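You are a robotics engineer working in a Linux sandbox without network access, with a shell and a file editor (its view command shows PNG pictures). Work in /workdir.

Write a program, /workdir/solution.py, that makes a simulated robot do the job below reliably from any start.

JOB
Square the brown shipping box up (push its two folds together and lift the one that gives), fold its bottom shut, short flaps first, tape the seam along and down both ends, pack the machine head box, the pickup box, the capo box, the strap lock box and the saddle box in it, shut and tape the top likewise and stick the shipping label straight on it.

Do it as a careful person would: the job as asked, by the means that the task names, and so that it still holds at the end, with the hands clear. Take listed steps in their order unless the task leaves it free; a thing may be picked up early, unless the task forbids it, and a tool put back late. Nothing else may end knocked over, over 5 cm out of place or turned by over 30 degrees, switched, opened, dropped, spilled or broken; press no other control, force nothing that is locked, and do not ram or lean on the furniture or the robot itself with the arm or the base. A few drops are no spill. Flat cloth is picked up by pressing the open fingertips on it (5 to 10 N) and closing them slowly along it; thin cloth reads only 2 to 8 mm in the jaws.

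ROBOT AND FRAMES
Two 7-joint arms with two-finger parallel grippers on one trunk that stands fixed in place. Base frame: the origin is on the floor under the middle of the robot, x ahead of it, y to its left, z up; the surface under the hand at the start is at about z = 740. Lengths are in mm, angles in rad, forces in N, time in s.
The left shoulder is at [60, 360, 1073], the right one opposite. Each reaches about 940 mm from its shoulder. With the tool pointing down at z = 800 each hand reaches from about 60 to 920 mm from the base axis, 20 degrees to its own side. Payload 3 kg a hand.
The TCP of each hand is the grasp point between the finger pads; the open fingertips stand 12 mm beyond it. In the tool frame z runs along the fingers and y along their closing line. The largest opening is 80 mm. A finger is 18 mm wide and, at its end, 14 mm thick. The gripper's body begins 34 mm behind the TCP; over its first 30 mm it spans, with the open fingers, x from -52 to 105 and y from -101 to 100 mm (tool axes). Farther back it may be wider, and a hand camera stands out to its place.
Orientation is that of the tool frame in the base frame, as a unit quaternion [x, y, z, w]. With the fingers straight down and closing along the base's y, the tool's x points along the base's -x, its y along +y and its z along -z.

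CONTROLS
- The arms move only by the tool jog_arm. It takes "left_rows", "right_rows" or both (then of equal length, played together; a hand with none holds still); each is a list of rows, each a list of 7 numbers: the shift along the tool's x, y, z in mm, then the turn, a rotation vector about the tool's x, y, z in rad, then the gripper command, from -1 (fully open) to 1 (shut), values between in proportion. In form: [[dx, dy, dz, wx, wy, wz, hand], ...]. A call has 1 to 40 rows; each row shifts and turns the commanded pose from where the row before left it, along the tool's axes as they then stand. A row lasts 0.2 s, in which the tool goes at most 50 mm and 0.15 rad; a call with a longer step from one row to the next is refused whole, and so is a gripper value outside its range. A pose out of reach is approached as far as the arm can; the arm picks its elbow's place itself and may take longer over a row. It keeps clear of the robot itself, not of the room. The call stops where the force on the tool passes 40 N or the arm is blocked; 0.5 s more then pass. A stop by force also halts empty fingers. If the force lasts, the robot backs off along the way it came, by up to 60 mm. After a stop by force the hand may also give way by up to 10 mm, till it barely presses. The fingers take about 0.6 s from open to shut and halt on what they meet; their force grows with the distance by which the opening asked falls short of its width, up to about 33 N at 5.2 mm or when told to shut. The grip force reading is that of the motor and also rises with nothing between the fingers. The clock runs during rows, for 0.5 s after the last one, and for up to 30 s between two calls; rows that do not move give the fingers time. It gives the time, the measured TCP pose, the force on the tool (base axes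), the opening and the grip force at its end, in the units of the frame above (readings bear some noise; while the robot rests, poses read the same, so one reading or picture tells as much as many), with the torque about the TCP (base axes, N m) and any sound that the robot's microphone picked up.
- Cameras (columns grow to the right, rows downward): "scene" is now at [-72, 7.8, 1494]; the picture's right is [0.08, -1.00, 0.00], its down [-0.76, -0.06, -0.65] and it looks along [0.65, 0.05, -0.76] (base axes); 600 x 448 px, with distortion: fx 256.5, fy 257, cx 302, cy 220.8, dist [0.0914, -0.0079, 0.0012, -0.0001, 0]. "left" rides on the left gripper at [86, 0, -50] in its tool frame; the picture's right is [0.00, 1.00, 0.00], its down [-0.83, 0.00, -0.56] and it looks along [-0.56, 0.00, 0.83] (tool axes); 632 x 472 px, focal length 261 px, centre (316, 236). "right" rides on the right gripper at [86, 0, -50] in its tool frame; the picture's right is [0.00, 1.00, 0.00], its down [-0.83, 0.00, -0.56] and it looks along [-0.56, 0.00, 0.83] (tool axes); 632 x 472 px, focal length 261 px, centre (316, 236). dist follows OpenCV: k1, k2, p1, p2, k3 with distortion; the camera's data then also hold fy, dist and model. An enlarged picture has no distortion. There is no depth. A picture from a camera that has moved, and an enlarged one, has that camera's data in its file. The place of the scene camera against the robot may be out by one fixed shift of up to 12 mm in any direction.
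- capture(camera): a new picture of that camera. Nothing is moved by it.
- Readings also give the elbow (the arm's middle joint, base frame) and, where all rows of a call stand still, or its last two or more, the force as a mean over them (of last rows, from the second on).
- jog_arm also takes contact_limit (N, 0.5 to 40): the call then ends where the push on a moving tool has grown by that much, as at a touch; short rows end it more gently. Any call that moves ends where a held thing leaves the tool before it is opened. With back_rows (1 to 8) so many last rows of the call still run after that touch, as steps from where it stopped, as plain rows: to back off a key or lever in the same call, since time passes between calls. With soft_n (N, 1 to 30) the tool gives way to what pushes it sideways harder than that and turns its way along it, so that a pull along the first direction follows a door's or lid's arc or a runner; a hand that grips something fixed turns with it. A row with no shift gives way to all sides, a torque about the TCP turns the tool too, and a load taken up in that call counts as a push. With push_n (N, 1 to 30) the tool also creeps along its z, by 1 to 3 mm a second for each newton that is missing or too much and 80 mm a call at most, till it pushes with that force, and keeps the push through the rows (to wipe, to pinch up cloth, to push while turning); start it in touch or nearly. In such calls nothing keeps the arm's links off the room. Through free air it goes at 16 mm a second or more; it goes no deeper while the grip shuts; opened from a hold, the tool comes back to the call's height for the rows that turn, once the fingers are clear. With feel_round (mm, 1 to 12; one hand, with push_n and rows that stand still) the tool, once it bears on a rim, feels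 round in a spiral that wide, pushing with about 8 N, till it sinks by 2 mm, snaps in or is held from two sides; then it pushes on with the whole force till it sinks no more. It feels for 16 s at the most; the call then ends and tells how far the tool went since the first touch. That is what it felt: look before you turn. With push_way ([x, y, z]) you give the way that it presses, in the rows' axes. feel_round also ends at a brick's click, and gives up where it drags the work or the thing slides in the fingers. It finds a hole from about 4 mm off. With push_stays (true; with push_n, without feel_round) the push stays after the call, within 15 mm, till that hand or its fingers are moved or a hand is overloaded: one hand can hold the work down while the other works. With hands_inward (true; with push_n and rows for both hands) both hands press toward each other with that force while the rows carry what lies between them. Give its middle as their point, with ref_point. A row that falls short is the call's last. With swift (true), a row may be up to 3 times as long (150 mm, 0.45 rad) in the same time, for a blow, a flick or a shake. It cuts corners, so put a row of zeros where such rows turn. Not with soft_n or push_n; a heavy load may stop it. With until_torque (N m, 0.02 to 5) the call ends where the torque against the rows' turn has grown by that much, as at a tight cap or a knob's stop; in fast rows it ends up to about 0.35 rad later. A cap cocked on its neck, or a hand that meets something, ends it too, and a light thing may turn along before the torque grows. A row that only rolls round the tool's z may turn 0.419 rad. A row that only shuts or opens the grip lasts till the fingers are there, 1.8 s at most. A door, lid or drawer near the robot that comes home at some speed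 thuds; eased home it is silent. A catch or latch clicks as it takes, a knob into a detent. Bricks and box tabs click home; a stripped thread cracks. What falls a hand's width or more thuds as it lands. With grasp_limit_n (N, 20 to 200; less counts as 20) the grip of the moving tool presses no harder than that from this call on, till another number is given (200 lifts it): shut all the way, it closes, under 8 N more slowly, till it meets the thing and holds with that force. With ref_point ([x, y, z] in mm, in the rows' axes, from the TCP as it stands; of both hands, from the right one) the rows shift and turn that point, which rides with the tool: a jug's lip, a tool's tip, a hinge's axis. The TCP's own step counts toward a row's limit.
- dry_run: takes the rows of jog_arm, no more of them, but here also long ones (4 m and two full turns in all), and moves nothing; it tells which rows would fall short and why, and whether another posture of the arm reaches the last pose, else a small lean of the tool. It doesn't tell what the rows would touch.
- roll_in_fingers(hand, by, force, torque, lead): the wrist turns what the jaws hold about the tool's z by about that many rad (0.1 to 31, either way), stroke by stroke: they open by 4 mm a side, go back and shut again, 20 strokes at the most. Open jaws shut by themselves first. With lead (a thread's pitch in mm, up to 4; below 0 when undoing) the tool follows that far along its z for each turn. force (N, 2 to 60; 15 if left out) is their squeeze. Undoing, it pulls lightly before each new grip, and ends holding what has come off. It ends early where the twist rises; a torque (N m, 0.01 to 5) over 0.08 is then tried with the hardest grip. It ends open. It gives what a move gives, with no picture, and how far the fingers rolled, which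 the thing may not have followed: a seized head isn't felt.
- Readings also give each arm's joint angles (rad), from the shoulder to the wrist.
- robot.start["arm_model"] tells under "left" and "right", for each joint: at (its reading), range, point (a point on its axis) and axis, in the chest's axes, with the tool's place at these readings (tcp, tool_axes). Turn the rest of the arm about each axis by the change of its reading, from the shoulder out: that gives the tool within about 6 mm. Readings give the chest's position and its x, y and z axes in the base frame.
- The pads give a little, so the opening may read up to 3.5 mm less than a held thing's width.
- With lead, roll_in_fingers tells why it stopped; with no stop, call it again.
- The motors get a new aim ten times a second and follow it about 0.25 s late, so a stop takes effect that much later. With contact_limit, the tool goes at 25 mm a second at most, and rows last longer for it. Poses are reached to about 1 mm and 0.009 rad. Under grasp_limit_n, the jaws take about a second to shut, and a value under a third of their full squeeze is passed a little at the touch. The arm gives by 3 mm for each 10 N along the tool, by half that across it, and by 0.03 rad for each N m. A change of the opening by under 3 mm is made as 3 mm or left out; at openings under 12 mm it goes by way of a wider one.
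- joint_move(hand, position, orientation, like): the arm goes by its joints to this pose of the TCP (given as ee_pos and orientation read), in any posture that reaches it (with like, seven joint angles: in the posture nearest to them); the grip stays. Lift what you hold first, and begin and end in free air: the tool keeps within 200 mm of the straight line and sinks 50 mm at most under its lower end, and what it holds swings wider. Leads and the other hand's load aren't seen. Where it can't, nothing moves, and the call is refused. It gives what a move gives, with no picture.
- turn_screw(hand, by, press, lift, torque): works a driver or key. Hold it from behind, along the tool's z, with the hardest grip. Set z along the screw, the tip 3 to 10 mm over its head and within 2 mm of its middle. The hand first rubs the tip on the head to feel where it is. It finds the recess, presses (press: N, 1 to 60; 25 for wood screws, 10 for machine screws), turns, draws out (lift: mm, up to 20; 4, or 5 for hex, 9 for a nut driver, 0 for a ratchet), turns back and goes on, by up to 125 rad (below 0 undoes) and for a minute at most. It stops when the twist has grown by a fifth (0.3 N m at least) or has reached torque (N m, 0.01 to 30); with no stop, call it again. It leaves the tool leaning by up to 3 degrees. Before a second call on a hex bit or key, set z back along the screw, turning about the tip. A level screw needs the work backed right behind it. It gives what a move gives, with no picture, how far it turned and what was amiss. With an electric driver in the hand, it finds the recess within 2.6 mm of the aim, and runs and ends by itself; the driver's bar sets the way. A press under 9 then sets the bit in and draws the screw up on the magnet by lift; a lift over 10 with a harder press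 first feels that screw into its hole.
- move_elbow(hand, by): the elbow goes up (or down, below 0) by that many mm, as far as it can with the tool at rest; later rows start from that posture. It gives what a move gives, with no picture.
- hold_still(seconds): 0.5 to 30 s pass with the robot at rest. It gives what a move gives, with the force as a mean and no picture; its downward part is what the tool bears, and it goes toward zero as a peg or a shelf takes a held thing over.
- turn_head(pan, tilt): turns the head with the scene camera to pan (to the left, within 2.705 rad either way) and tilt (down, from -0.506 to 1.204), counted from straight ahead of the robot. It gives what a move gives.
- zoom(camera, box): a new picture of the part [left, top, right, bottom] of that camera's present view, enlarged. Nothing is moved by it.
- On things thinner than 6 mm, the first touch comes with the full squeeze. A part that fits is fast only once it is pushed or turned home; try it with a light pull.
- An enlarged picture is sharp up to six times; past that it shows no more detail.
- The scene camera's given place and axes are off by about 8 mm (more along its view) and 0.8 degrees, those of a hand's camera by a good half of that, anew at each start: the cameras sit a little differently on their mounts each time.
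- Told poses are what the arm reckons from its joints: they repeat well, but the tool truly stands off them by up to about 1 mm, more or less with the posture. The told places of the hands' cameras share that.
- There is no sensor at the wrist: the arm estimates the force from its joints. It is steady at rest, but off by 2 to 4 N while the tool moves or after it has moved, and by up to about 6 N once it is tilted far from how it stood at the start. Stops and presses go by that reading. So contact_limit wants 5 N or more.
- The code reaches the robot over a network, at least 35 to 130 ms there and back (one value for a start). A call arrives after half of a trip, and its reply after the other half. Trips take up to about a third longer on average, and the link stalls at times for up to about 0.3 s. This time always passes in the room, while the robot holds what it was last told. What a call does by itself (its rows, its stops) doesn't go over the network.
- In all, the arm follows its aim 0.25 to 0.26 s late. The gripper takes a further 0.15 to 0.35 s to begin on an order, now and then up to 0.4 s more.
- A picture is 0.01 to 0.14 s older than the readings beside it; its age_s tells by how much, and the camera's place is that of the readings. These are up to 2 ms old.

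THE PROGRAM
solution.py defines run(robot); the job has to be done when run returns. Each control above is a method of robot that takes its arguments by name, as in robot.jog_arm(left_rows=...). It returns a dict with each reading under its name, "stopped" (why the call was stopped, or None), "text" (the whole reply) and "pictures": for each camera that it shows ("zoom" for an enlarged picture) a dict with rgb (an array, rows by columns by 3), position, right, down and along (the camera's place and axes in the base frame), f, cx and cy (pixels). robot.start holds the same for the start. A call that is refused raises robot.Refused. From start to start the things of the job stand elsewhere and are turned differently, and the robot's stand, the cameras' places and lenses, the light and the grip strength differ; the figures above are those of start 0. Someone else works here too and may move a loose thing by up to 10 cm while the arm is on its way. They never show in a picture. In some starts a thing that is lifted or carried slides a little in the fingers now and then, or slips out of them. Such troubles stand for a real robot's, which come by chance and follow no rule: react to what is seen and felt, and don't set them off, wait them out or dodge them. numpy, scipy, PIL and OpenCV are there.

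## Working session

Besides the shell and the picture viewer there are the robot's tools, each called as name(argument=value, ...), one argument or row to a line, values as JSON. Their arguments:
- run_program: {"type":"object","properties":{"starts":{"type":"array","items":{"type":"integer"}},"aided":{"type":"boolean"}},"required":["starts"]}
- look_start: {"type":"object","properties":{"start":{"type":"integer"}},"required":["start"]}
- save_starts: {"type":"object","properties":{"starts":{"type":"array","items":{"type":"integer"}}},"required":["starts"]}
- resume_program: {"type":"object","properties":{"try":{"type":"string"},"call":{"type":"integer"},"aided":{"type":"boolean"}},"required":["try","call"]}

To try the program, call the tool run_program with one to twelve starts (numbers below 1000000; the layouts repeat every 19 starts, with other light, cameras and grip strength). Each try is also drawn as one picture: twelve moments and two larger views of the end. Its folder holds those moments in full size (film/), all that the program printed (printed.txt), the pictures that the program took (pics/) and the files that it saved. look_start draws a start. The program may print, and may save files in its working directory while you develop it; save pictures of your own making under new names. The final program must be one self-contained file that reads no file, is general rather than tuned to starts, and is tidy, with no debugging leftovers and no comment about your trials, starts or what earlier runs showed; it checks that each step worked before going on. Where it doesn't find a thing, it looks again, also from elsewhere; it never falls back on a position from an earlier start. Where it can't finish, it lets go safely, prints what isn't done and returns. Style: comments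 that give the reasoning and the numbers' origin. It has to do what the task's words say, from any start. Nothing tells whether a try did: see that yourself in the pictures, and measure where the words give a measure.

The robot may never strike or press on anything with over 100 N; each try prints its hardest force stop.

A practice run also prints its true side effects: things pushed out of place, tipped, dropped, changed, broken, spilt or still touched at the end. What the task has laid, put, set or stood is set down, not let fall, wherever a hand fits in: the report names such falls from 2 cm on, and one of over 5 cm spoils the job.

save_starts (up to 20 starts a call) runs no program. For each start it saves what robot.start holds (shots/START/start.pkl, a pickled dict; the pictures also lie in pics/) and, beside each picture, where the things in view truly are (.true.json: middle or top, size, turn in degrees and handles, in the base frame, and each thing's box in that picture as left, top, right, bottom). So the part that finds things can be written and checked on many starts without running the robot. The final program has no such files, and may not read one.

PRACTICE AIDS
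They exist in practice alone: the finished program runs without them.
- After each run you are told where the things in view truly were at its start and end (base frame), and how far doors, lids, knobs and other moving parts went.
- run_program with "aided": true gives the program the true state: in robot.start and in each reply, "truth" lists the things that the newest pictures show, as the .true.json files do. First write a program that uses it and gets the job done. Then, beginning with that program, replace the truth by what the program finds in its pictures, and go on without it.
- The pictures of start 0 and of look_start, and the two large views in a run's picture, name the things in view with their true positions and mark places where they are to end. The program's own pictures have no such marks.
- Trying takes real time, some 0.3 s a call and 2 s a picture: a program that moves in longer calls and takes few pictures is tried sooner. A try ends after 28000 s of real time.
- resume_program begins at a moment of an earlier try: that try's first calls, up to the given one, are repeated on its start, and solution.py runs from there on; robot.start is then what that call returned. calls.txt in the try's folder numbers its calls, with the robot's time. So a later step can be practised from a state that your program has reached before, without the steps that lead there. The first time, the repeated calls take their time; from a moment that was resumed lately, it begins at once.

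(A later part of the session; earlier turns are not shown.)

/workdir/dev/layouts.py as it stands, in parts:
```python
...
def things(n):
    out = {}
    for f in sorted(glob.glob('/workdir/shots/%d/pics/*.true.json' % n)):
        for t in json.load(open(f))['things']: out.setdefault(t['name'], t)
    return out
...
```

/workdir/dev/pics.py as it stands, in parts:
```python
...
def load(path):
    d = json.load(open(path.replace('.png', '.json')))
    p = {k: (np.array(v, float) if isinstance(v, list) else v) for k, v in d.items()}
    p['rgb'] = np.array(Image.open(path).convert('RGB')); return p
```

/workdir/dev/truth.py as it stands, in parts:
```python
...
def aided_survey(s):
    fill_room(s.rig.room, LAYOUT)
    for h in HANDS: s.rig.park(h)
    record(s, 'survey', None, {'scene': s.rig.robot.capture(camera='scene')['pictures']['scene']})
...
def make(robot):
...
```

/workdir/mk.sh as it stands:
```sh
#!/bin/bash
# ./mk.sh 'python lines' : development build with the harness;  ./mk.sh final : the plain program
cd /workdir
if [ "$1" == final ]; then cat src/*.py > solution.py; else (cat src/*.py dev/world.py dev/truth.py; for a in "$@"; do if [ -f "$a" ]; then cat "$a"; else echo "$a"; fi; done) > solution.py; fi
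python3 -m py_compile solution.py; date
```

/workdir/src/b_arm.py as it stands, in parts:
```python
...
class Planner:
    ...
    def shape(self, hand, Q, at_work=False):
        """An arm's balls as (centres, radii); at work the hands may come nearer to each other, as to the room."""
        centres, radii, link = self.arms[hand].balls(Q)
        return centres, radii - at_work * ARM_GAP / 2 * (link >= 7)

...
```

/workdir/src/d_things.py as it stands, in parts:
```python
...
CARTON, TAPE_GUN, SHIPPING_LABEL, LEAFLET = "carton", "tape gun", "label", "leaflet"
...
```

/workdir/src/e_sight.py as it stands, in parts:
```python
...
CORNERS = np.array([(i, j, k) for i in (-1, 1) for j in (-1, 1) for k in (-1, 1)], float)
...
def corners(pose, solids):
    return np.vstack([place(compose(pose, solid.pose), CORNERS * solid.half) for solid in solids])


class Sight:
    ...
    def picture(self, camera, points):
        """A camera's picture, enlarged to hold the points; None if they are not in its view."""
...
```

resume_program(
  try="runs/053_start6",
  call=53,
  aided=true,
)

```text
start 6: the program ran to its end; ended at 331 s after 142 calls; force stops 0; side effects: none; picture: runs/057_start6/film.png
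truly, at the start (base frame, mm): brown shipping box middle [535.0, 171.0, 742.0], turned -90.0 degrees; machine head box middle [726.0, 376.0, 759.0], turned -90.0 degrees; brown shipping box inside top [490.0, 171.0, 829.0], turned -90.0 degrees; pickup box middle [411.0, 440.0, 758.0], turned -83.0 degrees; capo box middle [594.0, 447.0, 754.0], turned -87.0 degrees; strap lock box middle [798.0, 248.0, 755.0], turned -62.0 degrees; saddle box middle [821.0, 36.0, 752.0], turned -68.0 degrees; shipping label middle [680.0, -380.0, 815.0], turned -90.0 degrees; brown shipping box back wall middle [535.0, -1.0, 752.0], turned to 178.0 degrees (shut 90.0, open 0.0); red tape gun middle [548.0, -216.0, 769.0], turned 2.0 degrees; brown shipping box back bottom flap middle [441.0, -1.0, 752.0], turned to 0.0 degrees (shut 90.0, open 0.0); brown shipping box back top flap middle [629.0, -1.0, 752.0], turned to 0.0 degrees (shut 90.0, open 0.0); brown shipping box left bottom flap middle [445.0, 200.0, 749.0], turned to 0.0 degrees (shut 90.0, open 0.0); brown shipping box front bottom flap middle [441.0, 171.0, 742.0], turned to 0.0 degrees (shut 90.0, open 0.0); brown shipping box left wall middle [535.0, 200.0, 749.0], turned to 2.0 degrees (shut 90.0, open 0.0); brown shipping box front top flap middle [629.0, 171.0, 742.0], turned to 0.0 degrees (shut 90.0, open 0.0)
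truly, at the end (base frame, mm): brown shipping box middle [472.0, 6.0, 792.0], turned 131.0 degrees; machine head box middle [726.0, 376.0, 759.0], turned -90.0 degrees; brown shipping box inside top [539.0, 63.0, 748.0], turned 131.0 degrees; pickup box middle [411.0, 440.0, 758.0], turned -83.0 degrees; capo box middle [594.0, 447.0, 754.0], turned -87.0 degrees; shipping label middle [680.0, -380.0, 815.0], turned -90.0 degrees; brown shipping box right top flap middle [460.0, 154.0, 883.0], turned to 0.0 degrees (shut 90.0, open 0.0); brown shipping box left top flap middle [613.0, -22.0, 883.0], turned to 0.2 degrees (shut 90.0, open 0.0); brown shipping box front top flap middle [472.0, 5.0, 887.0], turned to -1.4 degrees (shut 90.0, open 0.0); brown shipping box back top flap middle [600.0, 125.0, 887.0], turned to 0.6 degrees (shut 90.0, open 0.0); brown shipping box right wall middle [460.0, 154.0, 792.0], turned to 87.8 degrees (shut 90.0, open 0.0); brown shipping box left wall middle [613.0, -22.0, 792.0], turned to 87.8 degrees (shut 90.0, open 0.0); brown shipping box left bottom flap middle [583.0, 9.0, 746.0], turned to 89.9 degrees (shut 90.0, open 0.0); brown shipping box right bottom flap middle [490.0, 122.0, 746.0], turned to 89.9 degrees (shut 90.0, open 0.0); brown shipping box back wall middle [601.0, 126.0, 792.0], turned to 92.2 degrees (shut 90.0, open 0.0); brown shipping box front bottom flap middle [505.0, 34.0, 742.0], turned to 90.2 degrees (shut 90.0, open 0.0)
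truly, parts that move: brown shipping box back wall turns from 90 (shut) to 0 (open) degrees: 178 at the start, 89.8 to 178 on the way, 92.2 at the end; brown shipping box back bottom flap turns from 90 (shut) to 0 (open) degrees: 0 at the start, 0 to 90.3 on the way, 90.2 at the end; brown shipping box back top flap turns from 90 (shut) to 0 (open) degrees: 0 at the start, -0.2 to 2.1 on the way, 0.6 at the end; brown shipping box left bottom flap turns from 90 (shut) to 0 (open) degrees: 0 at the start, -0.1 to 90.5 on the way, 89.9 at the end; brown shipping box front bottom flap turns from 90 (shut) to 0 (open) degrees: 0 at the start, -0.3 to 90.3 on the way, 90.2 at the end; brown shipping box left wall turns from 90 (shut) to 0 (open) degrees: 2 at the start, 2 to 90.2 on the way, 87.8 at the end; brown shipping box front top flap turns from 90 (shut) to 0 (open) degrees: 0 at the start, -1.6 to 1.1 on the way, -1.4 at the end; brown shipping box right bottom flap turns from 90 (shut) to 0 (open) degrees: 0.3 at the start, 0.3 to 90.7 on the way, 89.9 at the end
)    l F[16.8 13.5 -1.5] d[7.6 7.6 1.3] w79.9 | r F[-17.  -10.9  -1.3] d[-7.8 -3.1 -1.1] w79.9
      peek #160  BOX [507.0, -16.0, 800.0] y156.0 t88 bbf:90.2 fbf:90.2 lbf:89.9 lw:87.7 rbf:89.9 rw:87.7
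   295 #161 move(down, step=5)                 l F[17.3 13.7 -0.6] d[8.3 8.  2.4] w79.9 | r F[-15.8 -11.5   4.6] d[-6.8 -2.1  0.8] w79.9
      peek #162  BOX [507.0, -16.0, 792.0] y156.0 t89 bbf:90.2 fbf:90.2 lbf:89.9 lw:87.7 rbf:89.9 rw:87.7
   298 #163 move(away, step=10)                l F[-0.1  3.   0.3] d[ 0.4 -0.7  0.7] w79.9 | r F[ 0.5 -1.3 -0.3] d[ 0.5 -0.2  0.2] w79.9
      peek #164  BOX [510.0, -21.0, 792.0] y158.0 t90 bbf:90.2 fbf:90.2 lw:87.7 rw:87.7
   look #167 carton moved [ 1.4 -0.1] 8.0 BOX [510.0, -21.0, 792.0] y158.0 t90 bbf:90.2 fbf:90.2 lw:87.7 rbf:89.9 rw:87.7
== step 7 at call 167, clock 298, real 445: set it back in its place
   plan (1, 1) 1.5
   321 #178 key = self.ready({key: within(befo l F[-0.7 -1.3  0. ] d[ 0.2 -0.1 -0.3] w50.2 | r F[-0.7 -0.7  0.7] d[ 0.  -0.2  0.3] w50.2
   look #181 carton moved [0. 0.] 0.0 BOX [510.0, -21.0, 792.0] y158.0 t90 bbf:90.2 lbf:89.9 lw:87.7 rbf:89.9 rw:87.7
   323 #182 move(chain([over, down]), step=25) l F[-0.1 -0.4  0.3] d[-0.4 -0.3  0.3] w50.2 | r F[0.1 0.3 1.2] d[-0.3 -0.1  0.2] w50.2
      peek #183  BOX [510.0, -21.0, 792.0] y158.0 t90 lbf:89.9 lw:87.7 rbf:89.9 rw:87.7
   325 #184 if not take({"left": BOARD, "right l F[ 1.3  2.2 -0.1] d[ 0.1  0.5 -0.5] w3.3 | r F[-1.  -2.1  1.2] d[-0.3 -0.8  0. ] w3.3
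   327 #185 move(racked, step=20, turn=0.1)    l F[1.  0.8 0.3] d[ 1.   0.3 -0.1] w3.3 | r F[-1.7 -0.7 -0.4] d[-0.5 -0.2 -0.3] w3.3
      peek #186  BOX [473.0, 6.0, 798.0] y131.0 t90 lbf:89.9 lw:87.8 rbf:89.9 rw:87.8
   328 #187 move(stood)                        l F[1.  1.3 0.4] d[0.8 0.8 0. ] w3.3 | r F[-0.7 -1.   1. ] d[-0.2  0.6  0.1] w3.3
      peek #188  BOX [473.0, 7.0, 792.0] y131.0 t90 lbf:89.9 lw:87.8 rbf:89.9 rw:87.8
   330 #189 grip({"left": 40, "right": 40})    l F[-0.1 -0.2  1. ] d[ 0.1 -0.1 -0.3] w40.3 | r F[-0.1 -1.4  1.5] d[ 0.3 -0.1 -0.1] w40.3
   331 #190 move(away)                         l F[ 0.8 -0.1 -0.1] d[0.8 0.2 0.9] w40.3 | r F[ 1.1 -0.1 -0.3] d[ 0.  -0.5  0. ] w40.3
      peek #191  BOX [472.0, 6.0, 792.0] y131.0 t90 lbf:89.9 lw:87.8 rbf:89.9 rw:87.8
   look #194 carton moved [-0.1  1.5] -1.2 BOX [472.0, 6.0, 792.0] y131.0 t90 fbf:90.2 lbf:89.9 lw:87.8 rbf:89.9 rw:87.8
      peek #195 end BOX [472.0, 6.0, 792.0] y131.0 t90 fbf:90.2 lbf:89.9 lw:87.8 rbf:89.9 rw:87.8
```

```bash
cd /workdir; cut -c1-170 runs/057_start6/printed.txt | sed -n '16,95p'; cat /tmp/fake_all.txt | grep '^L' | cut -c1-200
```

```text
   130 #71 move(lift, step=25)                l F[ 0.7  1.3 -1. ] d[ 0.1 -0.1  0.2] w79.9
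   plan 0 1.1
   135 #74 move(down, step=20)                l F[-0.6  0.3  0.9] d[ 0.2 -0.5  0.2] w79.9
   139 #75 move(hook, step=8)                 l F[2.2 0.2 7.8] d[ 0.5 -1.3  4.1] w79.9
   141 #76 grip({"right": 12})                l F[2.2 0.2 8.1] d[ 0.3 -1.4  4.1] w79.9 | r F[-0.2 -1.7  2.3] d[-0.4 -0.8 -0.5] w12.5
   142 #77 move(leave, step=15)               l F[1.  0.9 9.2] d[ 0.2 -1.5  4.1] w79.9 | r F[0.6 0.2 1.5] d[-0.6 -0.5 -0.3] w12.5
   143 #78 move(flat, step=8)                 l F[ 0.8  1.  13.9] d[ 1.  -1.5  7.7] w78.9
   145 #79 move(away, step=20)                l F[-0.5  0.8 -1.3] d[-0.2 -0.4 -0.6] w79.9
== step 5 at call 79, clock 145, real 121: tape its bottom
   plan () 1.5
   161 #86 key = self.ready({key: within(befo r F[ 0.9 -0.7 -0.8] d[-0.5  0.2 -0.2] w50.5
   look #89 tape gun moved [0. 0.] 0.0 
   162 #90 move(chain([over, near]))          r F[ 0.2 -0.5 -0.7] d[-0.1  0.7 -0.3] w50.5
   165 #91 move(down, contact_limit=12)       r F[-0.7 -1.4  3.5] d[-0.8  0.1  1.7] w50.5
   166 #92 if not take({"right": HANDLE_WIDTH r F[-0.7  1.1  3.6] d[-0.7  0.3  1.3] w22.1
   168 #93 move(lift, step=20)                r F[ 0.5  0.3 -5.3] d[-0.2 -0.4  0.7] w22.1
   plan (0, 40) 0.5
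   look #97 carton moved [4.2 0.1] 0.0 BOX [471.0, 4.0, 877.0] y-48.0 t90 bbf:41.3 fbf:41.2 lbf:87.3 rbf:87.3 rw:89.3
   held tape gun centre off [ 1.1 -0.1  0.4] [array([-234.2,   33.9,   -3.4])]
   plan () 1.5
   look #104 carton moved [-0.  0.] 0.0 BOX [471.0, 4.0, 877.0] y-48.0 t90 bbf:41.3 fbf:41.2 lbf:87.3 lw:89.3 rbf:87.3 rw:89.3
   181 #105 move(chain([over, down]), step=12) l F[ 1.  -0.4 20. ] d[0.9 0.6 8. ] w78.5 | r F[ 0.9 -0.4 -4.7] d[-0.6 -0.  -0.4] w22.1
   182 #106 go(1, 10)                          l F[ 1.  -0.7 20.5] d[1.  0.7 7.9] w78.5 | r F[ 0.6 -0.8 -4.7] d[-0.7  0.   0.3] w22.1
   183 #107 feel(-X, 4.5, 6 + WALL_GIVE)       l F[ 1.5 -0.6 19.6] d[1.  0.7 7.9] w78.5 | r F[ 0.6 -0.6 -4.7] d[-0.2 -0.1  0.4] w22.1
   184 #108 feel(-X, 4.5, 6 + WALL_GIVE)       l F[ 1.3 -0.6 19.7] d[1.  0.7 7.9] w78.5 | r F[ 0.9 -1.4 -4.7] d[-0.4 -0.2  0.1] w22.1
   185 #109 feel(-X, 4.5, 6 + WALL_GIVE)       l F[ 1.  -0.7 20. ] d[1.  0.7 7.9] w78.5 | r F[ 1.9 -1.5 -4.1] d[-0.3  0.1 -0.2] w22.1
   186 #110 feel(-X, 4.5, 6 + WALL_GIVE)       l F[ 1.2 -0.5 19.9] d[1.  0.7 7.9] w78.5 | r F[ 1.4 -2.1 -4.6] d[-0.   0.   0.3] w22.1
   187 #111 feel(-X, 4.5, 6 + WALL_GIVE)       l F[ 1.  -0.3 20. ] d[1.  0.7 7.9] w78.5 | r F[ 1.9 -3.1 -4.8] d[ 0.4 -0.6  0.3] w22.1
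   188 #112 feel(-X, 4.5, 6 + WALL_GIVE)       l F[ 0.8 -0.1 20.3] d[1.  0.7 7.9] w78.5 | r F[ 2.8 -3.4 -4.1] d[ 0.6 -1.4 -0.1] w22.1
   189 #113 feel(-X, 4.5, 6 + WALL_GIVE)       l F[ 1.1 -0.4 20. ] d[1.  0.7 7.9] w78.9 | r F[ 2.8 -3.8 -4.2] d[ 1.  -1.3 -0.1] w22.1
   190 #114 feel(-X, 4.5, 6 + WALL_GIVE)       l F[ 1.  -0.3 20.1] d[1.  0.7 7.9] w78.9 | r F[ 4.4 -4.4 -4.1] d[ 1.2 -2.1  0.4] w22.1
   NOTE #115 jog_arm ['heard: rip']
   198 #115 go(2, 5)                           l F[ 1.  -0.4 20.1] d[0.9 0.7 7.9] w78.9 | r F[ 0.5 -1.1 -5.5] d[-0.7 -0.6 -0. ] w22.1
   199 #116 feel(-Z, 10, 4 + TOP_GIVE)         l F[ 1.1 -0.3 19.9] d[0.9 0.7 7.9] w78.9 | r F[ 0.4 -1.1 -4.8] d[-0.5 -0.5 -0.1] w22.1
   NOTE #117 jog_arm ['heard: rip']
   200 #117 feel(-Z, 10, 4 + TOP_GIVE)         l F[ 1.4 -0.6 20. ] d[0.9 0.7 7.9] w78.9 | r F[ 0.4 -1.6 -0.6] d[-0.9 -0.7  1.2] w22.1
   201 #118 feel(-Z, 10, 4 + TOP_GIVE)         l F[ 1.7 -0.5 19.8] d[0.9 0.7 7.9] w78.9 | r F[ 0.3 -1.6  6.3] d[-0.9 -1.1  3.1] w22.1
   NOTE #119 jog_arm ['heard: rip']
   203 #119 go(3, 6)                           l F[ 1.5 -0.6 19.9] d[0.9 0.7 7.9] w78.9 | r F[ 1.  -2.7  3.9] d[-0.6 -0.9  3.4] w22.1
   204 #120 move({"left": [shifted(aim["left"] l F[ 0.3 -0.3 -0.9] d[-0.3 -0.1 -0.1] w79.9
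   plan (0, 40) 0.6
   213 #124 move(chain([near, down]), step=15) l F[-4.   4.1 14.9] d[0.4 0.2 6.2] w79.9
   NOTE #125 jog_arm ['heard: rip, rip, rip, rip, rip']
   219 #125 go(4, 10)                          l F[-3.2  4.6 14.7] d[0.7 0.5 6.2] w79.9 | r F[ 1.  -0.6  0.7] d[-1.  -1.2  1.5] w22.1
   NOTE #126 jog_arm ['heard: rip']
   228 #127 go(5, 4)                           l F[-1.4  2.6 14.9] d[ 1.3 -0.2  6.2] w79.9 | r F[-2.3  2.1 -5.6] d[-2.3 -0.1 -0.5] w22.4
   231 #128 go(6, 4)                           l F[ 0.1  1.3 13.7] d[ 1.5 -0.5  6.2] w79.9 | r F[-4.8  5.5 -0.3] d[-4.3  1.8  2. ] w22.4
   233 #129 go(7, 8)                           l F[-0.5  1.3 14.5] d[ 1.5 -0.5  6.2] w79.9 | r F[ 1.5 -1.  -6.2] d[-0.1 -0.6 -0.4] w22.1
   234 #130 move({"left": over["left"]})       l F[-0.4  1.6 -0.7] d[ 0.4 -0.   0.8] w79.9 | r F[ 1.2 -0.8 -6.3] d[-0.1 -0.6 -0.4] w22.1
   plan 0 1.5
   NOTE #133 joint_move ['heard: snap']
   254 #138 move(near, step=25)                r F[ 1.2  0.4 -5. ] d[-0.2 -0.3  0.5] w22.1
   256 #139 move(down, step=8)                 r F[1.6 1.1 2.2] d[ 0.2 -0.2  1.4] w22.1
   258 #140 grip({"right": 50})                r F[ 0.3 -0.1  3.1] d[-0.2  0.   1.5] w50.2
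   259 #141 move(lift)                         r F[ 0.6 -0.9 -1.8] d[-0.8 -0.8  0.7] w50.2
== step 6 at call 141, clock 259, real 377: turn it over
   plan (18.000000000000007,) 0.2
   279 #150 key = self.ready({key: within(befo r F[-0.2 -0.7  0. ] d[-0.1 -0.1 -0.1] w79.9
   look #153 carton moved [0.7 1.5] 0.0 BOX [473.0, 4.0, 877.0] y-48.0 t90 bbf:90.2 btf:2.1 fbf:90.2 lbf:90 lw:89.7 rbf:90 rw:89.7
   280 #154 move(chain([over, near]), step=20) l F[-0.2  3.4  1.1] d[-0.6 -0.6  0. ] w79.9 | r F[ 0.3 -1.8 -1.1] d[-0.5  0.6  0.2] w79.9
      peek #155  BOX [473.0, 4.0, 877.0] y-48.0 t90 bbf:90.2 btf:2.1 fbf:90.2 lbf:90 lw:89.7 rbf:90 rw:89.7
   283 #156 move(clamp, step=4)                l F[ 1.1 30.7  0.2] d[ 2.4 14.5 -0.1] w80.2 | r F[ -1.5 -29.8   2.2] d[  3.  -14.3  -1. ] w80.2
      peek #157  BOX [483.0, -4.0, 877.0] y-39.0 t90 bbf:90.2 fbf:90.2 ftf:-1.6 lbf:90 lw:87.7 rbf:90 rw:87.7
   294 #159 move(turned, step=20, turn=0.1)    l F[16.8 13.5 -1.5] d[7.6 7.6 1.3] w79.9 | r F[-17.  -10.9  -1.3] d[-7.8 -3.1 -1.1] w79.9
      peek #160  BOX [507.0, -16.0, 800.0] y156.0 t88 bbf:90.2 fbf:90.2 lbf:89.9 lw:87.7 rbf:89.9 rw:87.7
   295 #161 move(down, step=5)                 l F[17.3 13.7 -0.6] d[8.3 8.  2.4] w79.9 | r F[-15.8 -11.5   4.6] d[-6.8 -2.1  0.8] w79.9
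      peek #162  BOX [507.0, -16.0, 792.0] y156.0 t89 bbf:90.2 fbf:90.2 lbf:89.9 lw:87.7 rbf:89.9 rw:87.7
   298 #163 move(away, step=10)                l F[-0.1  3.   0.3] d[ 0.4 -0.7  0.7] w79.9 | r F[ 0.5 -1.3 -0.3] d[ 0.5 -0.2  0.2] w79.9
      peek #164  BOX [510.0, -21.0, 792.0] y158.0 t90 bbf:90.2 fbf:90.2 lw:87.7 rw:87.7
   look #167 carton moved [ 1.4 -0.1] 8.0 BOX [510.0, -21.0, 792.0] y158.0 t90 bbf:90.2 fbf:90.2 lw:87.7 rbf:89.9 rw:87.7
== step 7 at call 167, clock 298, real 445: set it back in its place
   plan (1, 1) 1.5
   321 #178 key = self.ready({key: within(befo l F[-0.7 -1.3  0. ] d[ 0.2 -0.1 -0.3] w50.2 | r F[-0.7 -0.7  0.7] d[ 0.  -0.2  0.3] w50.2
   look #181 carton moved [0. 0.] 0.0 BOX [510.0, -21.0, 792.0] y158.0 t90 bbf:90.2 lbf:89.9 lw:87.7 rbf:89.9 rw:87.7
   323 #182 move(chain([over, down]), step=25) l F[-0.1 -0.4  0.3] d[-0.4 -0.3  0.3] w50.2 | r F[0.1 0.3 1.2] d[-0.3 -0.1  0.2] w50.2
      peek #183  BOX [510.0, -21.0, 792.0] y158.0 t90 lbf:89.9 lw:87.7 rbf:89.9 rw:87.7
   325 #184 if not take({"left": BOARD, "right l F[ 1.3  2.2 -0.1] d[ 0.1  0.5 -0.5] w3.3 | r F[-1.  -2.1  1.2] d[-0.3 -0.8  0. ] w3.3
   327 #185 move(racked, step=20, turn=0.1)    l F[1.  0.8 0.3] d[ 1.   0.3 -0.1] w3.3 | r F[-1.7 -0.7 -0.4] d[-0.5 -0.2 -0.3] w3.3
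      peek #186  BOX [473.0, 6.0, 798.0] y131.0 t90 lbf:89.9 lw:87.8 rbf:89.9 rw:87.8
   328 #187 move(stood)                        l F[1.  1.3 0.4] d[0.8 0.8 0. ] w3.3 | r F[-0.7 -1.   1. ] d[-0.2  0.6  0.1] w3.3
L0 [1 NONE 
L1 [3 W(455,65,-40)n40:0.2] [6 0.2#2] [7 W(515,45,-46)n1:0.5] [8 0.3#4] [9 0.4#14 1.5#2] [10 0.9#32 -0.1#0 
```

View /workdir/runs/057_start6/film.png

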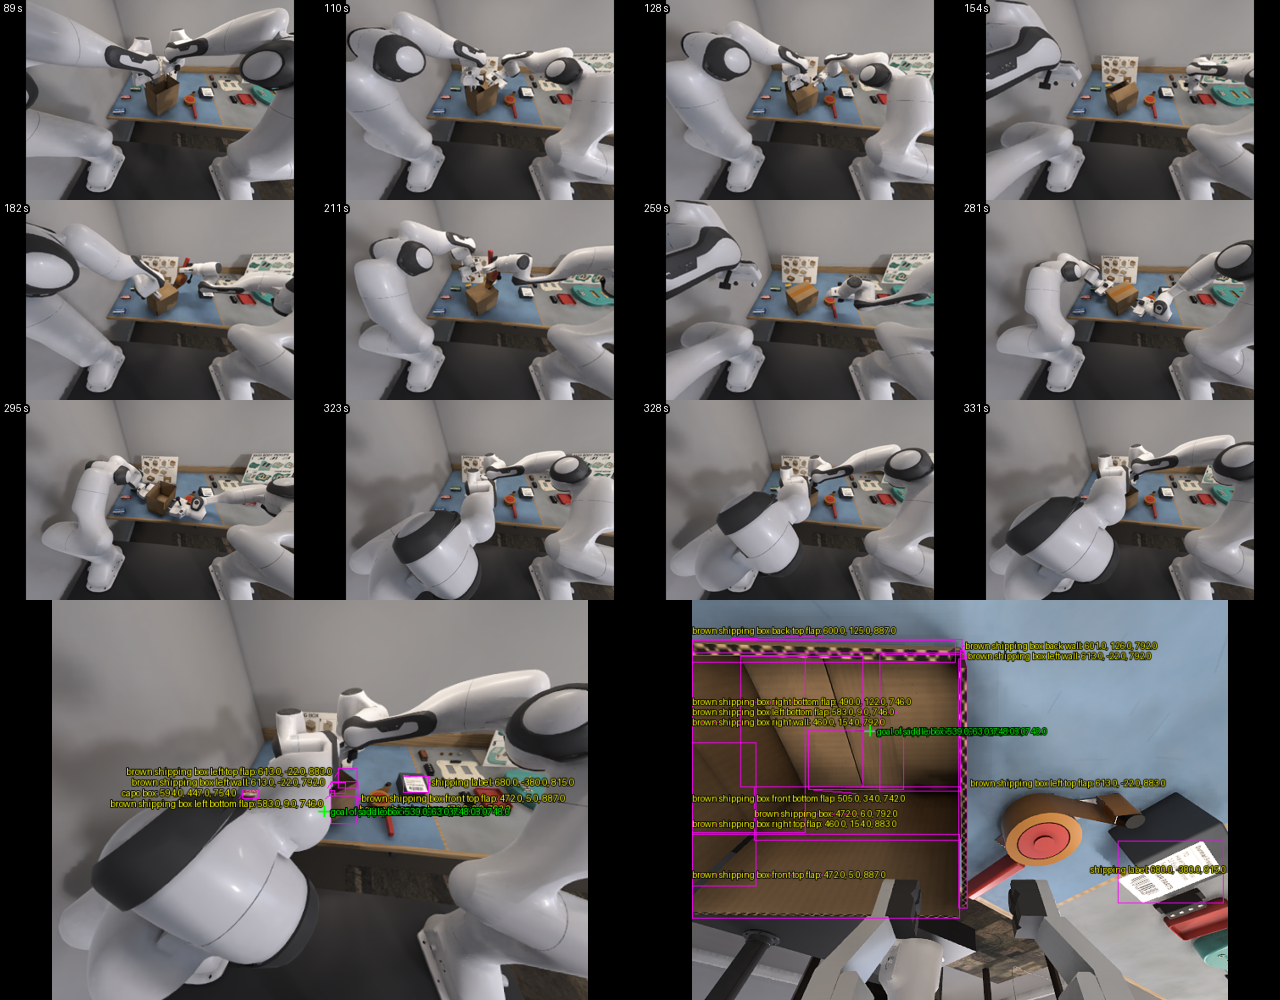

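```bash
cd /workdir; cut -c1-220 runs/041_start6/printed.txt | tail -42; tail -40 runs/041_start6/solution.py; cat /tmp/fake_all.txt | cut -c1-250
```

```text
box [524.   61.5   0. ] -3.4336303624505224
   NOTE #5 jog_arm ['heard: rip, rip']
top        L[ 0.8 -0.3 -0.8] R[ 1.3  0.3 15.9] w22.1 T[  7. -64. -12.] roller [115.   -7.9   9.9] 
   NOTE #7 jog_arm ['heard: rip, rip']
top        L[ 1.1 -0.2 -0.9] R[ 0.7 -0.7  8.5] w22.4 T[ -3. -30.   3.] roller [17.5 -3.5  6.9] BOX [519.0, -26.0, 877.0] y-3.0 t90 bbf:90.3 fbf:90.2 lbf:90 lw:89.9 gun [-48.   19.7  12.5]
held       L[-4.7  1.5 12.7] R[-0.3 -0.4  7.6] w22.4 T[ -3. -43. -16.] roller [17.1 -3.4  6.9] 
   NOTE #14 jog_arm ['heard: rip']
corner     L[-4.6  0.4 12.8] R[ 1.5 -0.6  0.1] w22.1 T[ 9. 43.  8.] roller [-11.1  -1.3 -11.7] 
   NOTE #16 jog_arm ['heard: rip']
wall       L[-1.8 -0.3 12.1] R[-3.6  0.   0.4] w22.1 T[ 4. 84.  7.] roller [ -9.3  -0.2 -21.5] 
wall       L[-2.6  0.  12.2] R[-2.7  0.5 -1.2] w22.1 T[33. 62.  9.] roller [ -9.   -0.3 -40.6] 
wall       L[-2.9 -0.1 12.1] R[-2.3  0.4  0.5] w22.1 T[11. 89. 17.] roller [ -9.2  -0.3 -60.1] BOX [519.0, -27.0, 878.0] y-3.0 t90 bbf:90.2 fbf:90.2 lbf:90 lw:89.9 gun [-48.8  16.8  12.4]
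   NOTE #23 jog_arm ['heard: snap']
tip -42    L[-3.5  0.3 12.3] R[ 0.4  0.3 -0.6] w22.1 T[ 2. 27.  2.] roller [-11.1  -1.9 -59. ] 
tip -35    L[-3.4  0.3 12.3] R[ 0.4  0.7 -0.6] w22.1 T[-2. 17. -7.] roller [-13.8  -0.3 -57. ] 
tip -25    L[-1.1 -0.1 11.3] R[-4.6 -0.3  2.4] w22.1 T[ 9. 75.  3.] roller [-20.9   1.  -53.2] 
off        L[-1.4  0.4 11.7] R[1.6 0.  0.7] w22.1 T[11. 38. 14.] roller [-35.    0.9 -54.2] 
off        L[-1.3  0.2 11.7] R[0.9 0.2 0.5] w22.1 T[15. 25.  2.] roller [-70.2   2.6 -54.2] 
Traceback (most recent call last):
  File "solution.py", line 644, in run
    g.move({'right': [shifted(g.aim['right'], -150 * Y + 60 * Z)]}, step=15); st('aside')
    ~~~~~~^^^^^^^^^^^^^^^^^^^^^^^^^^^^^^^^^^^^^^^^^^^^^^^^^^^^^^^^^^^^^^^^^^
  File "solution.py", line 410, in move
    self.planner.guard(hand, self.joints()[hand], poses)
    ~~~~~~~~~~~~~~~~~~^^^^^^^^^^^^^^^^^^^^^^^^^^^^^^^^^^
  File "solution.py", line 277, in guard
    raise Failed(f"the {hand} arm would meet a joint's limit")
<run_path>.Failed: the right arm would meet a joint's limit
    inv = inverse(GRIP['pose'])
    g.planner.arms['right'].load = [(*place(inv, np.array(c) - [141.5, -50.5, 0]), r) for c, r in (((141.5, -50.5, 0), 30), ((36, 8.5, 0), 62), ((95, -25, 0), 38), ((-95, -17.5, 0), 20), ((-140, -17.5, 0), 20))]
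    return inv[0]
def gunpose(p, u, beta):
    t, n = -u, -Z
    gx = cos(beta) * n + sin(beta) * t; gy = -cos(beta) * t + sin(beta) * n
    return compose((np.asarray(p, float), np.column_stack([gx, gy, np.cross(gx, gy)])), GRIP['pose'])
def run(robot):
    g = resumed(robot); del g.room.things['red tape gun']; M, u, v = boxpose(g, 932)
    RO = set_grip(g, -50.5, 765, 19)
    E = M - 118.6 * u + 930.6 * Z
    wall = lambda d, out, beta=-50: gunpose(E - (12 + out) * u - d * Z, u, beta)
    corner = lambda a, out, beta=-50: gunpose(E + (12 + out) * (-sin(a) * u + cos(a) * Z), u, beta)
    top = lambda s, out, beta: gunpose(E + s * u + (12 + out) * Z, u, beta)
    sc = cap(g, 'scene')
    def st(tag, pic=False):
        g.rest(); r = g.reply; x = ''
        if pic:
            cap(g, 'scene'); k = tr(g.reply, 'red tape gun')
            x = '%s gun %s' % (boxstate(g.reply), k and local(g.pose('right'), k['centre']))
        print('%-10s L%s R%s w%.1f T%s roller %s' % (tag, g.force('left'), g.force('right') + [0, 1.2, 3.6], g.opening('right'), np.round(np.array(r['right_torque']) * 100), place(g.pose('right'), RO) - E), x)
    g.park('left')
    g.move({'right': [top(110, -3, -20)]}, step=10); st('top')
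    g.move({'right': [top(15, -4, -35)]}, step=10); st('top', True)
    hold = lambda s, h, lean=10: tool_at(M + s * u + (930.6 + h) * Z, frame(-sin(lean) * u - cos(lean) * Z, u), [9, 0, 12])
    path = [hold(60, 40), hold(60, -6)]
    g.ready({'left': path}, touch=['carton']); g.move({'left': path[1:]}, step=8); st('held')
    g.move({'right': [top(4, -4, -40), corner(20, 0, -42), corner(45, 2, -45), corner(70, 1, -48), wall(8, -2)]}, step=4); st('corner')
    g.move({'right': [wall(15, -7)]}, step=4); st('wall')
    g.move({'right': [wall(35, -7)]}, step=4); st('wall')
    g.move({'right': [wall(55, -7)]}, step=4); st('wall', True)
    def tip(beta, out):
        B = E - 55 * Z + 25 * Z - out * u
        p, R = gunpose(np.zeros(3), u, beta); G = compose((p, R), inverse(GRIP['pose']))
        return p + B - place(G, [-10.5, 25.5, 0]), R
    for b, o in ((-42, -3), (-35, -3), (-25, -3)): g.move({'right': [tip(b, o)]}, step=4, turn=0.04); st('tip %d' % b)
    g.move({'right': [tip(-25, 15)]}, step=4); st('off')
    g.move({'right': [tip(-25, 50)]}, step=6); st('off')
    g.move({'right': [shifted(g.aim['right'], -150 * Y + 60 * Z)]}, step=15); st('aside')
    zoom_at(g, 'scene', sc, E, 45)
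L0 [1 NONE 
   (0,) 
     l res 2.2 (j4 0.41 ph0) clear 34 ph2 [capo box 34 link7] q0 [-0.5  0.1  0.6  2.6  0.1  0.4 -1.4] 
     r res 2.2 (j3 0.38 ph3) clear 7 ph2 [tape gun 7 link7] q0 [-1.8 -0.5  2.2  2.3  0.4  0.7 -1.5] 
     mutual 51 ph3 links 4 4 at [ 368.  279. 1084.] 
   (-25,) 
     l res 1.4 (j4 0.34 ph0) clear 35 ph2 [capo box 35 link7] q0 [-0.5  0.   0.8  2.7  0.2  0.4 -1.4] 
     r res 2.8 (j4 0.69 ph0) clear 7 ph2 [tape gun 7 link7] q0 [ 1.5  0.5 -1.   2.3  0.4  0.7 -1.5] 
     mutual 55 ph3 links 4 4 at [ 347.  282. 1084.] 
   (25,) 
     l res 2.0 (j4 0.51 ph0) clear 35 ph2 [capo box 35 link7] q0 [ 1.   0.2 -0.8  2.5  0.5  0.5 -1.7] 
     r res 2.4 (j3 0.41 ph3) clear 4 ph2 [tape gun 4 link8] q0 [-1.8 -0.6  2.2  2.2  0.4  0.7 -1.6] 
     mutual -53 ph3 links 4 4 at [ 435.  178. 1088.] 
 FAILED no posture of the arms serves for the move] clock 5 cpu 8
L1 [3 W(455,65,-40)n40:0.2] [6 0.2#2] [7 W(515,45,-46)n1:0.5] [8 0.3#4] [9 0.4#14 1.5#2] [10 0.9#32 -0.1#0 
   (1, 0) 
     l res 2.8 (j4 0.81 ph1) clear 12 ph2 [carton -3 link4] q0 [ 0.7  0.1 -0.   2.2  0.   0.8 -1.7] 
     mutual 315 ph1 links 4 1 at [ 382.   23. 1074.] 
] [14 0.1] clock 716 cpu 326
L2 [2 1.3#2] [3 W(455,125,-40)n23:0.3] [5 0.6#1 FAILED no free way for the left arm] clock 209 cpu 236
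```

```bash
cd /workdir; pkill -f fake.py; cat > dev/looks.py <<'E'
"""looks.py run call [call ...]: montage of the pictures recorded at those looks"""
import sys, glob, pickle, cv2, numpy as np
rows = []
for c in sys.argv[2:]:
    d = pickle.load(open(glob.glob('/workdir/runs/%03d_*/look_%04d.pkl' % (int(sys.argv[1]), int(c)))[0], 'rb')); row = []
    for cam in ('scene', 'left', 'right'):
        t = np.zeros((472, 632, 3), np.uint8)
        if cam in d['pics']: im = cv2.imdecode(np.frombuffer(d['pics'][cam]['rgb'], np.uint8), 1)[:, :, ::-1]; t[:im.shape[0], :im.shape[1]] = im[:472, :632]
        row.append(t)
    rows.append(np.hstack(row))
cv2.imwrite('/tmp/m.png', np.vstack(rows))
E
ls runs/057_start6/*.pkl | xargs -n1 basename | tr '\n' ' '; python3 dev/looks.py 57 153 167
```

```text
look_0060.pkl look_0089.pkl look_0097.pkl look_0100.pkl look_0104.pkl look_0153.pkl look_0167.pkl look_0181.pkl look_0194.pkl step_04.pkl step_05.pkl step_06.pkl step_07.pkl step_08.pkl 
```

View /tmp/m.png

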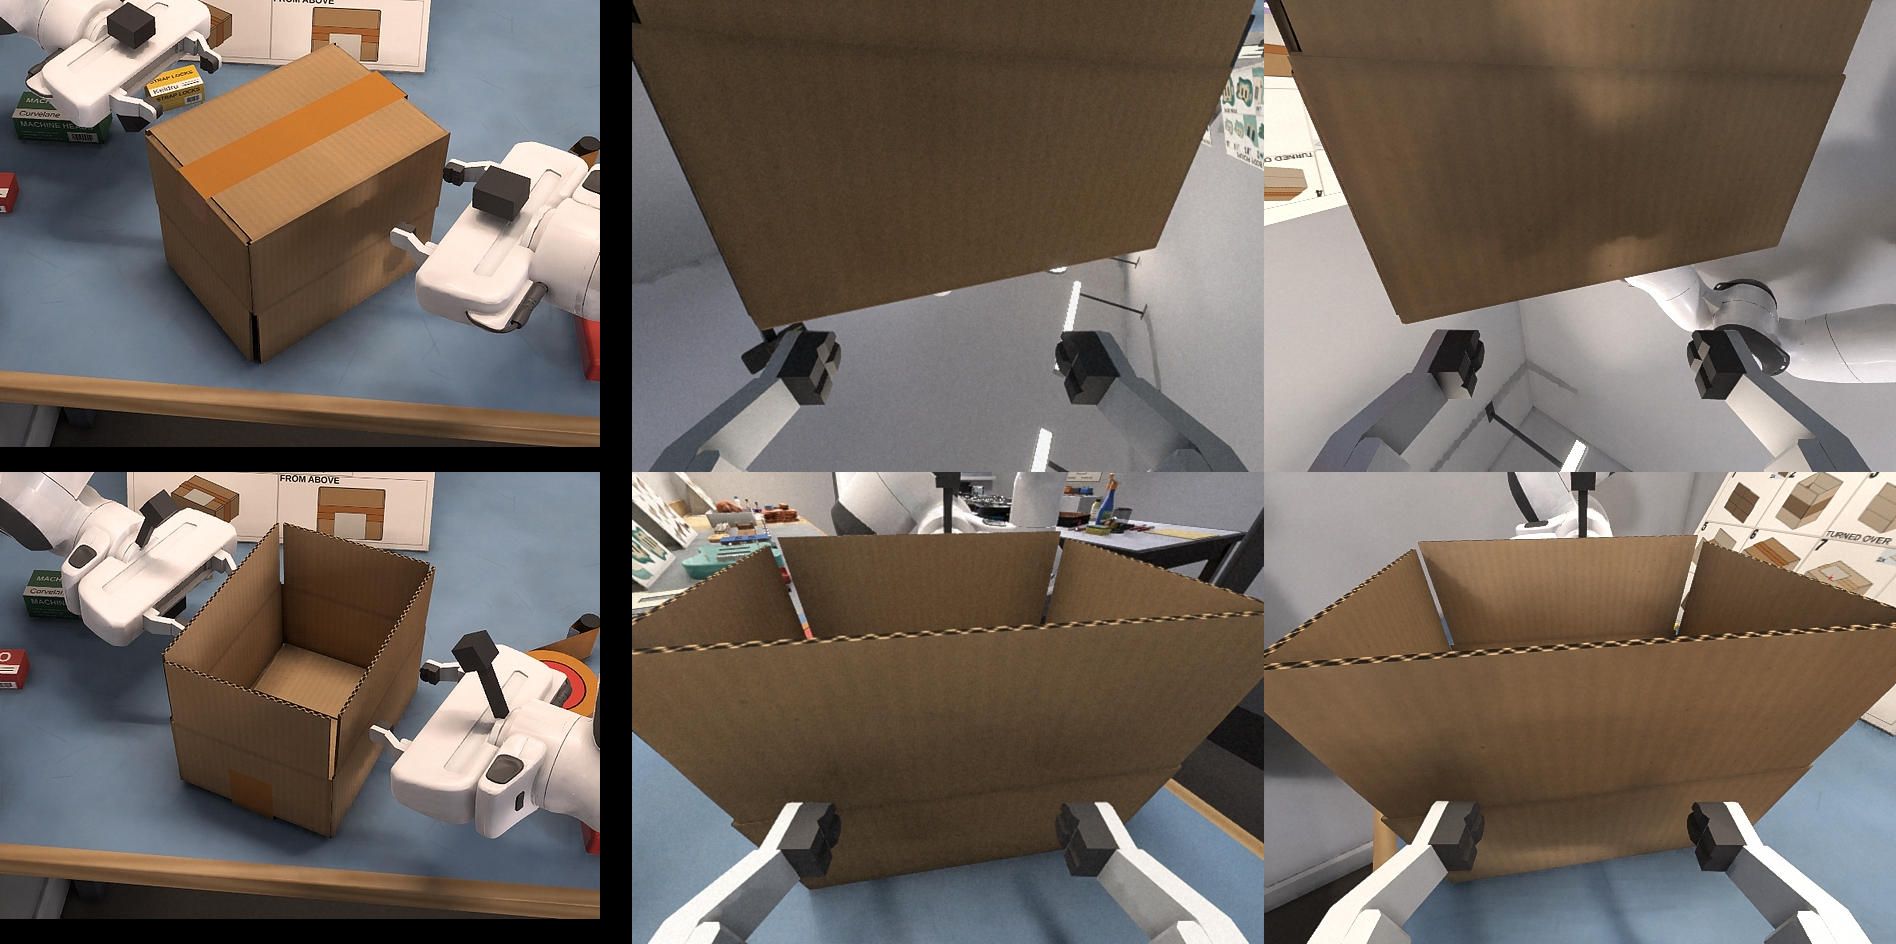

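```bash
cd /workdir; cat > /tmp/t.py <<'E'
def run(robot):
    job, first = make(robot); s = job.sight; aided_survey(s)
    pose, solids = s.things[LEAFLET]; C = corners(pose, solids[:1])
    s.picture('scene', C)
    m = C.mean(axis=0)
    for y in (-100, 100):
        for z in (-60, 60): s.picture('scene', m + [0.5 * z, y, z] + CORNERS * [20, 70, 45])
E
./mk.sh 'aid()' /tmp/t.py
```

```text
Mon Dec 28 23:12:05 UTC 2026
```

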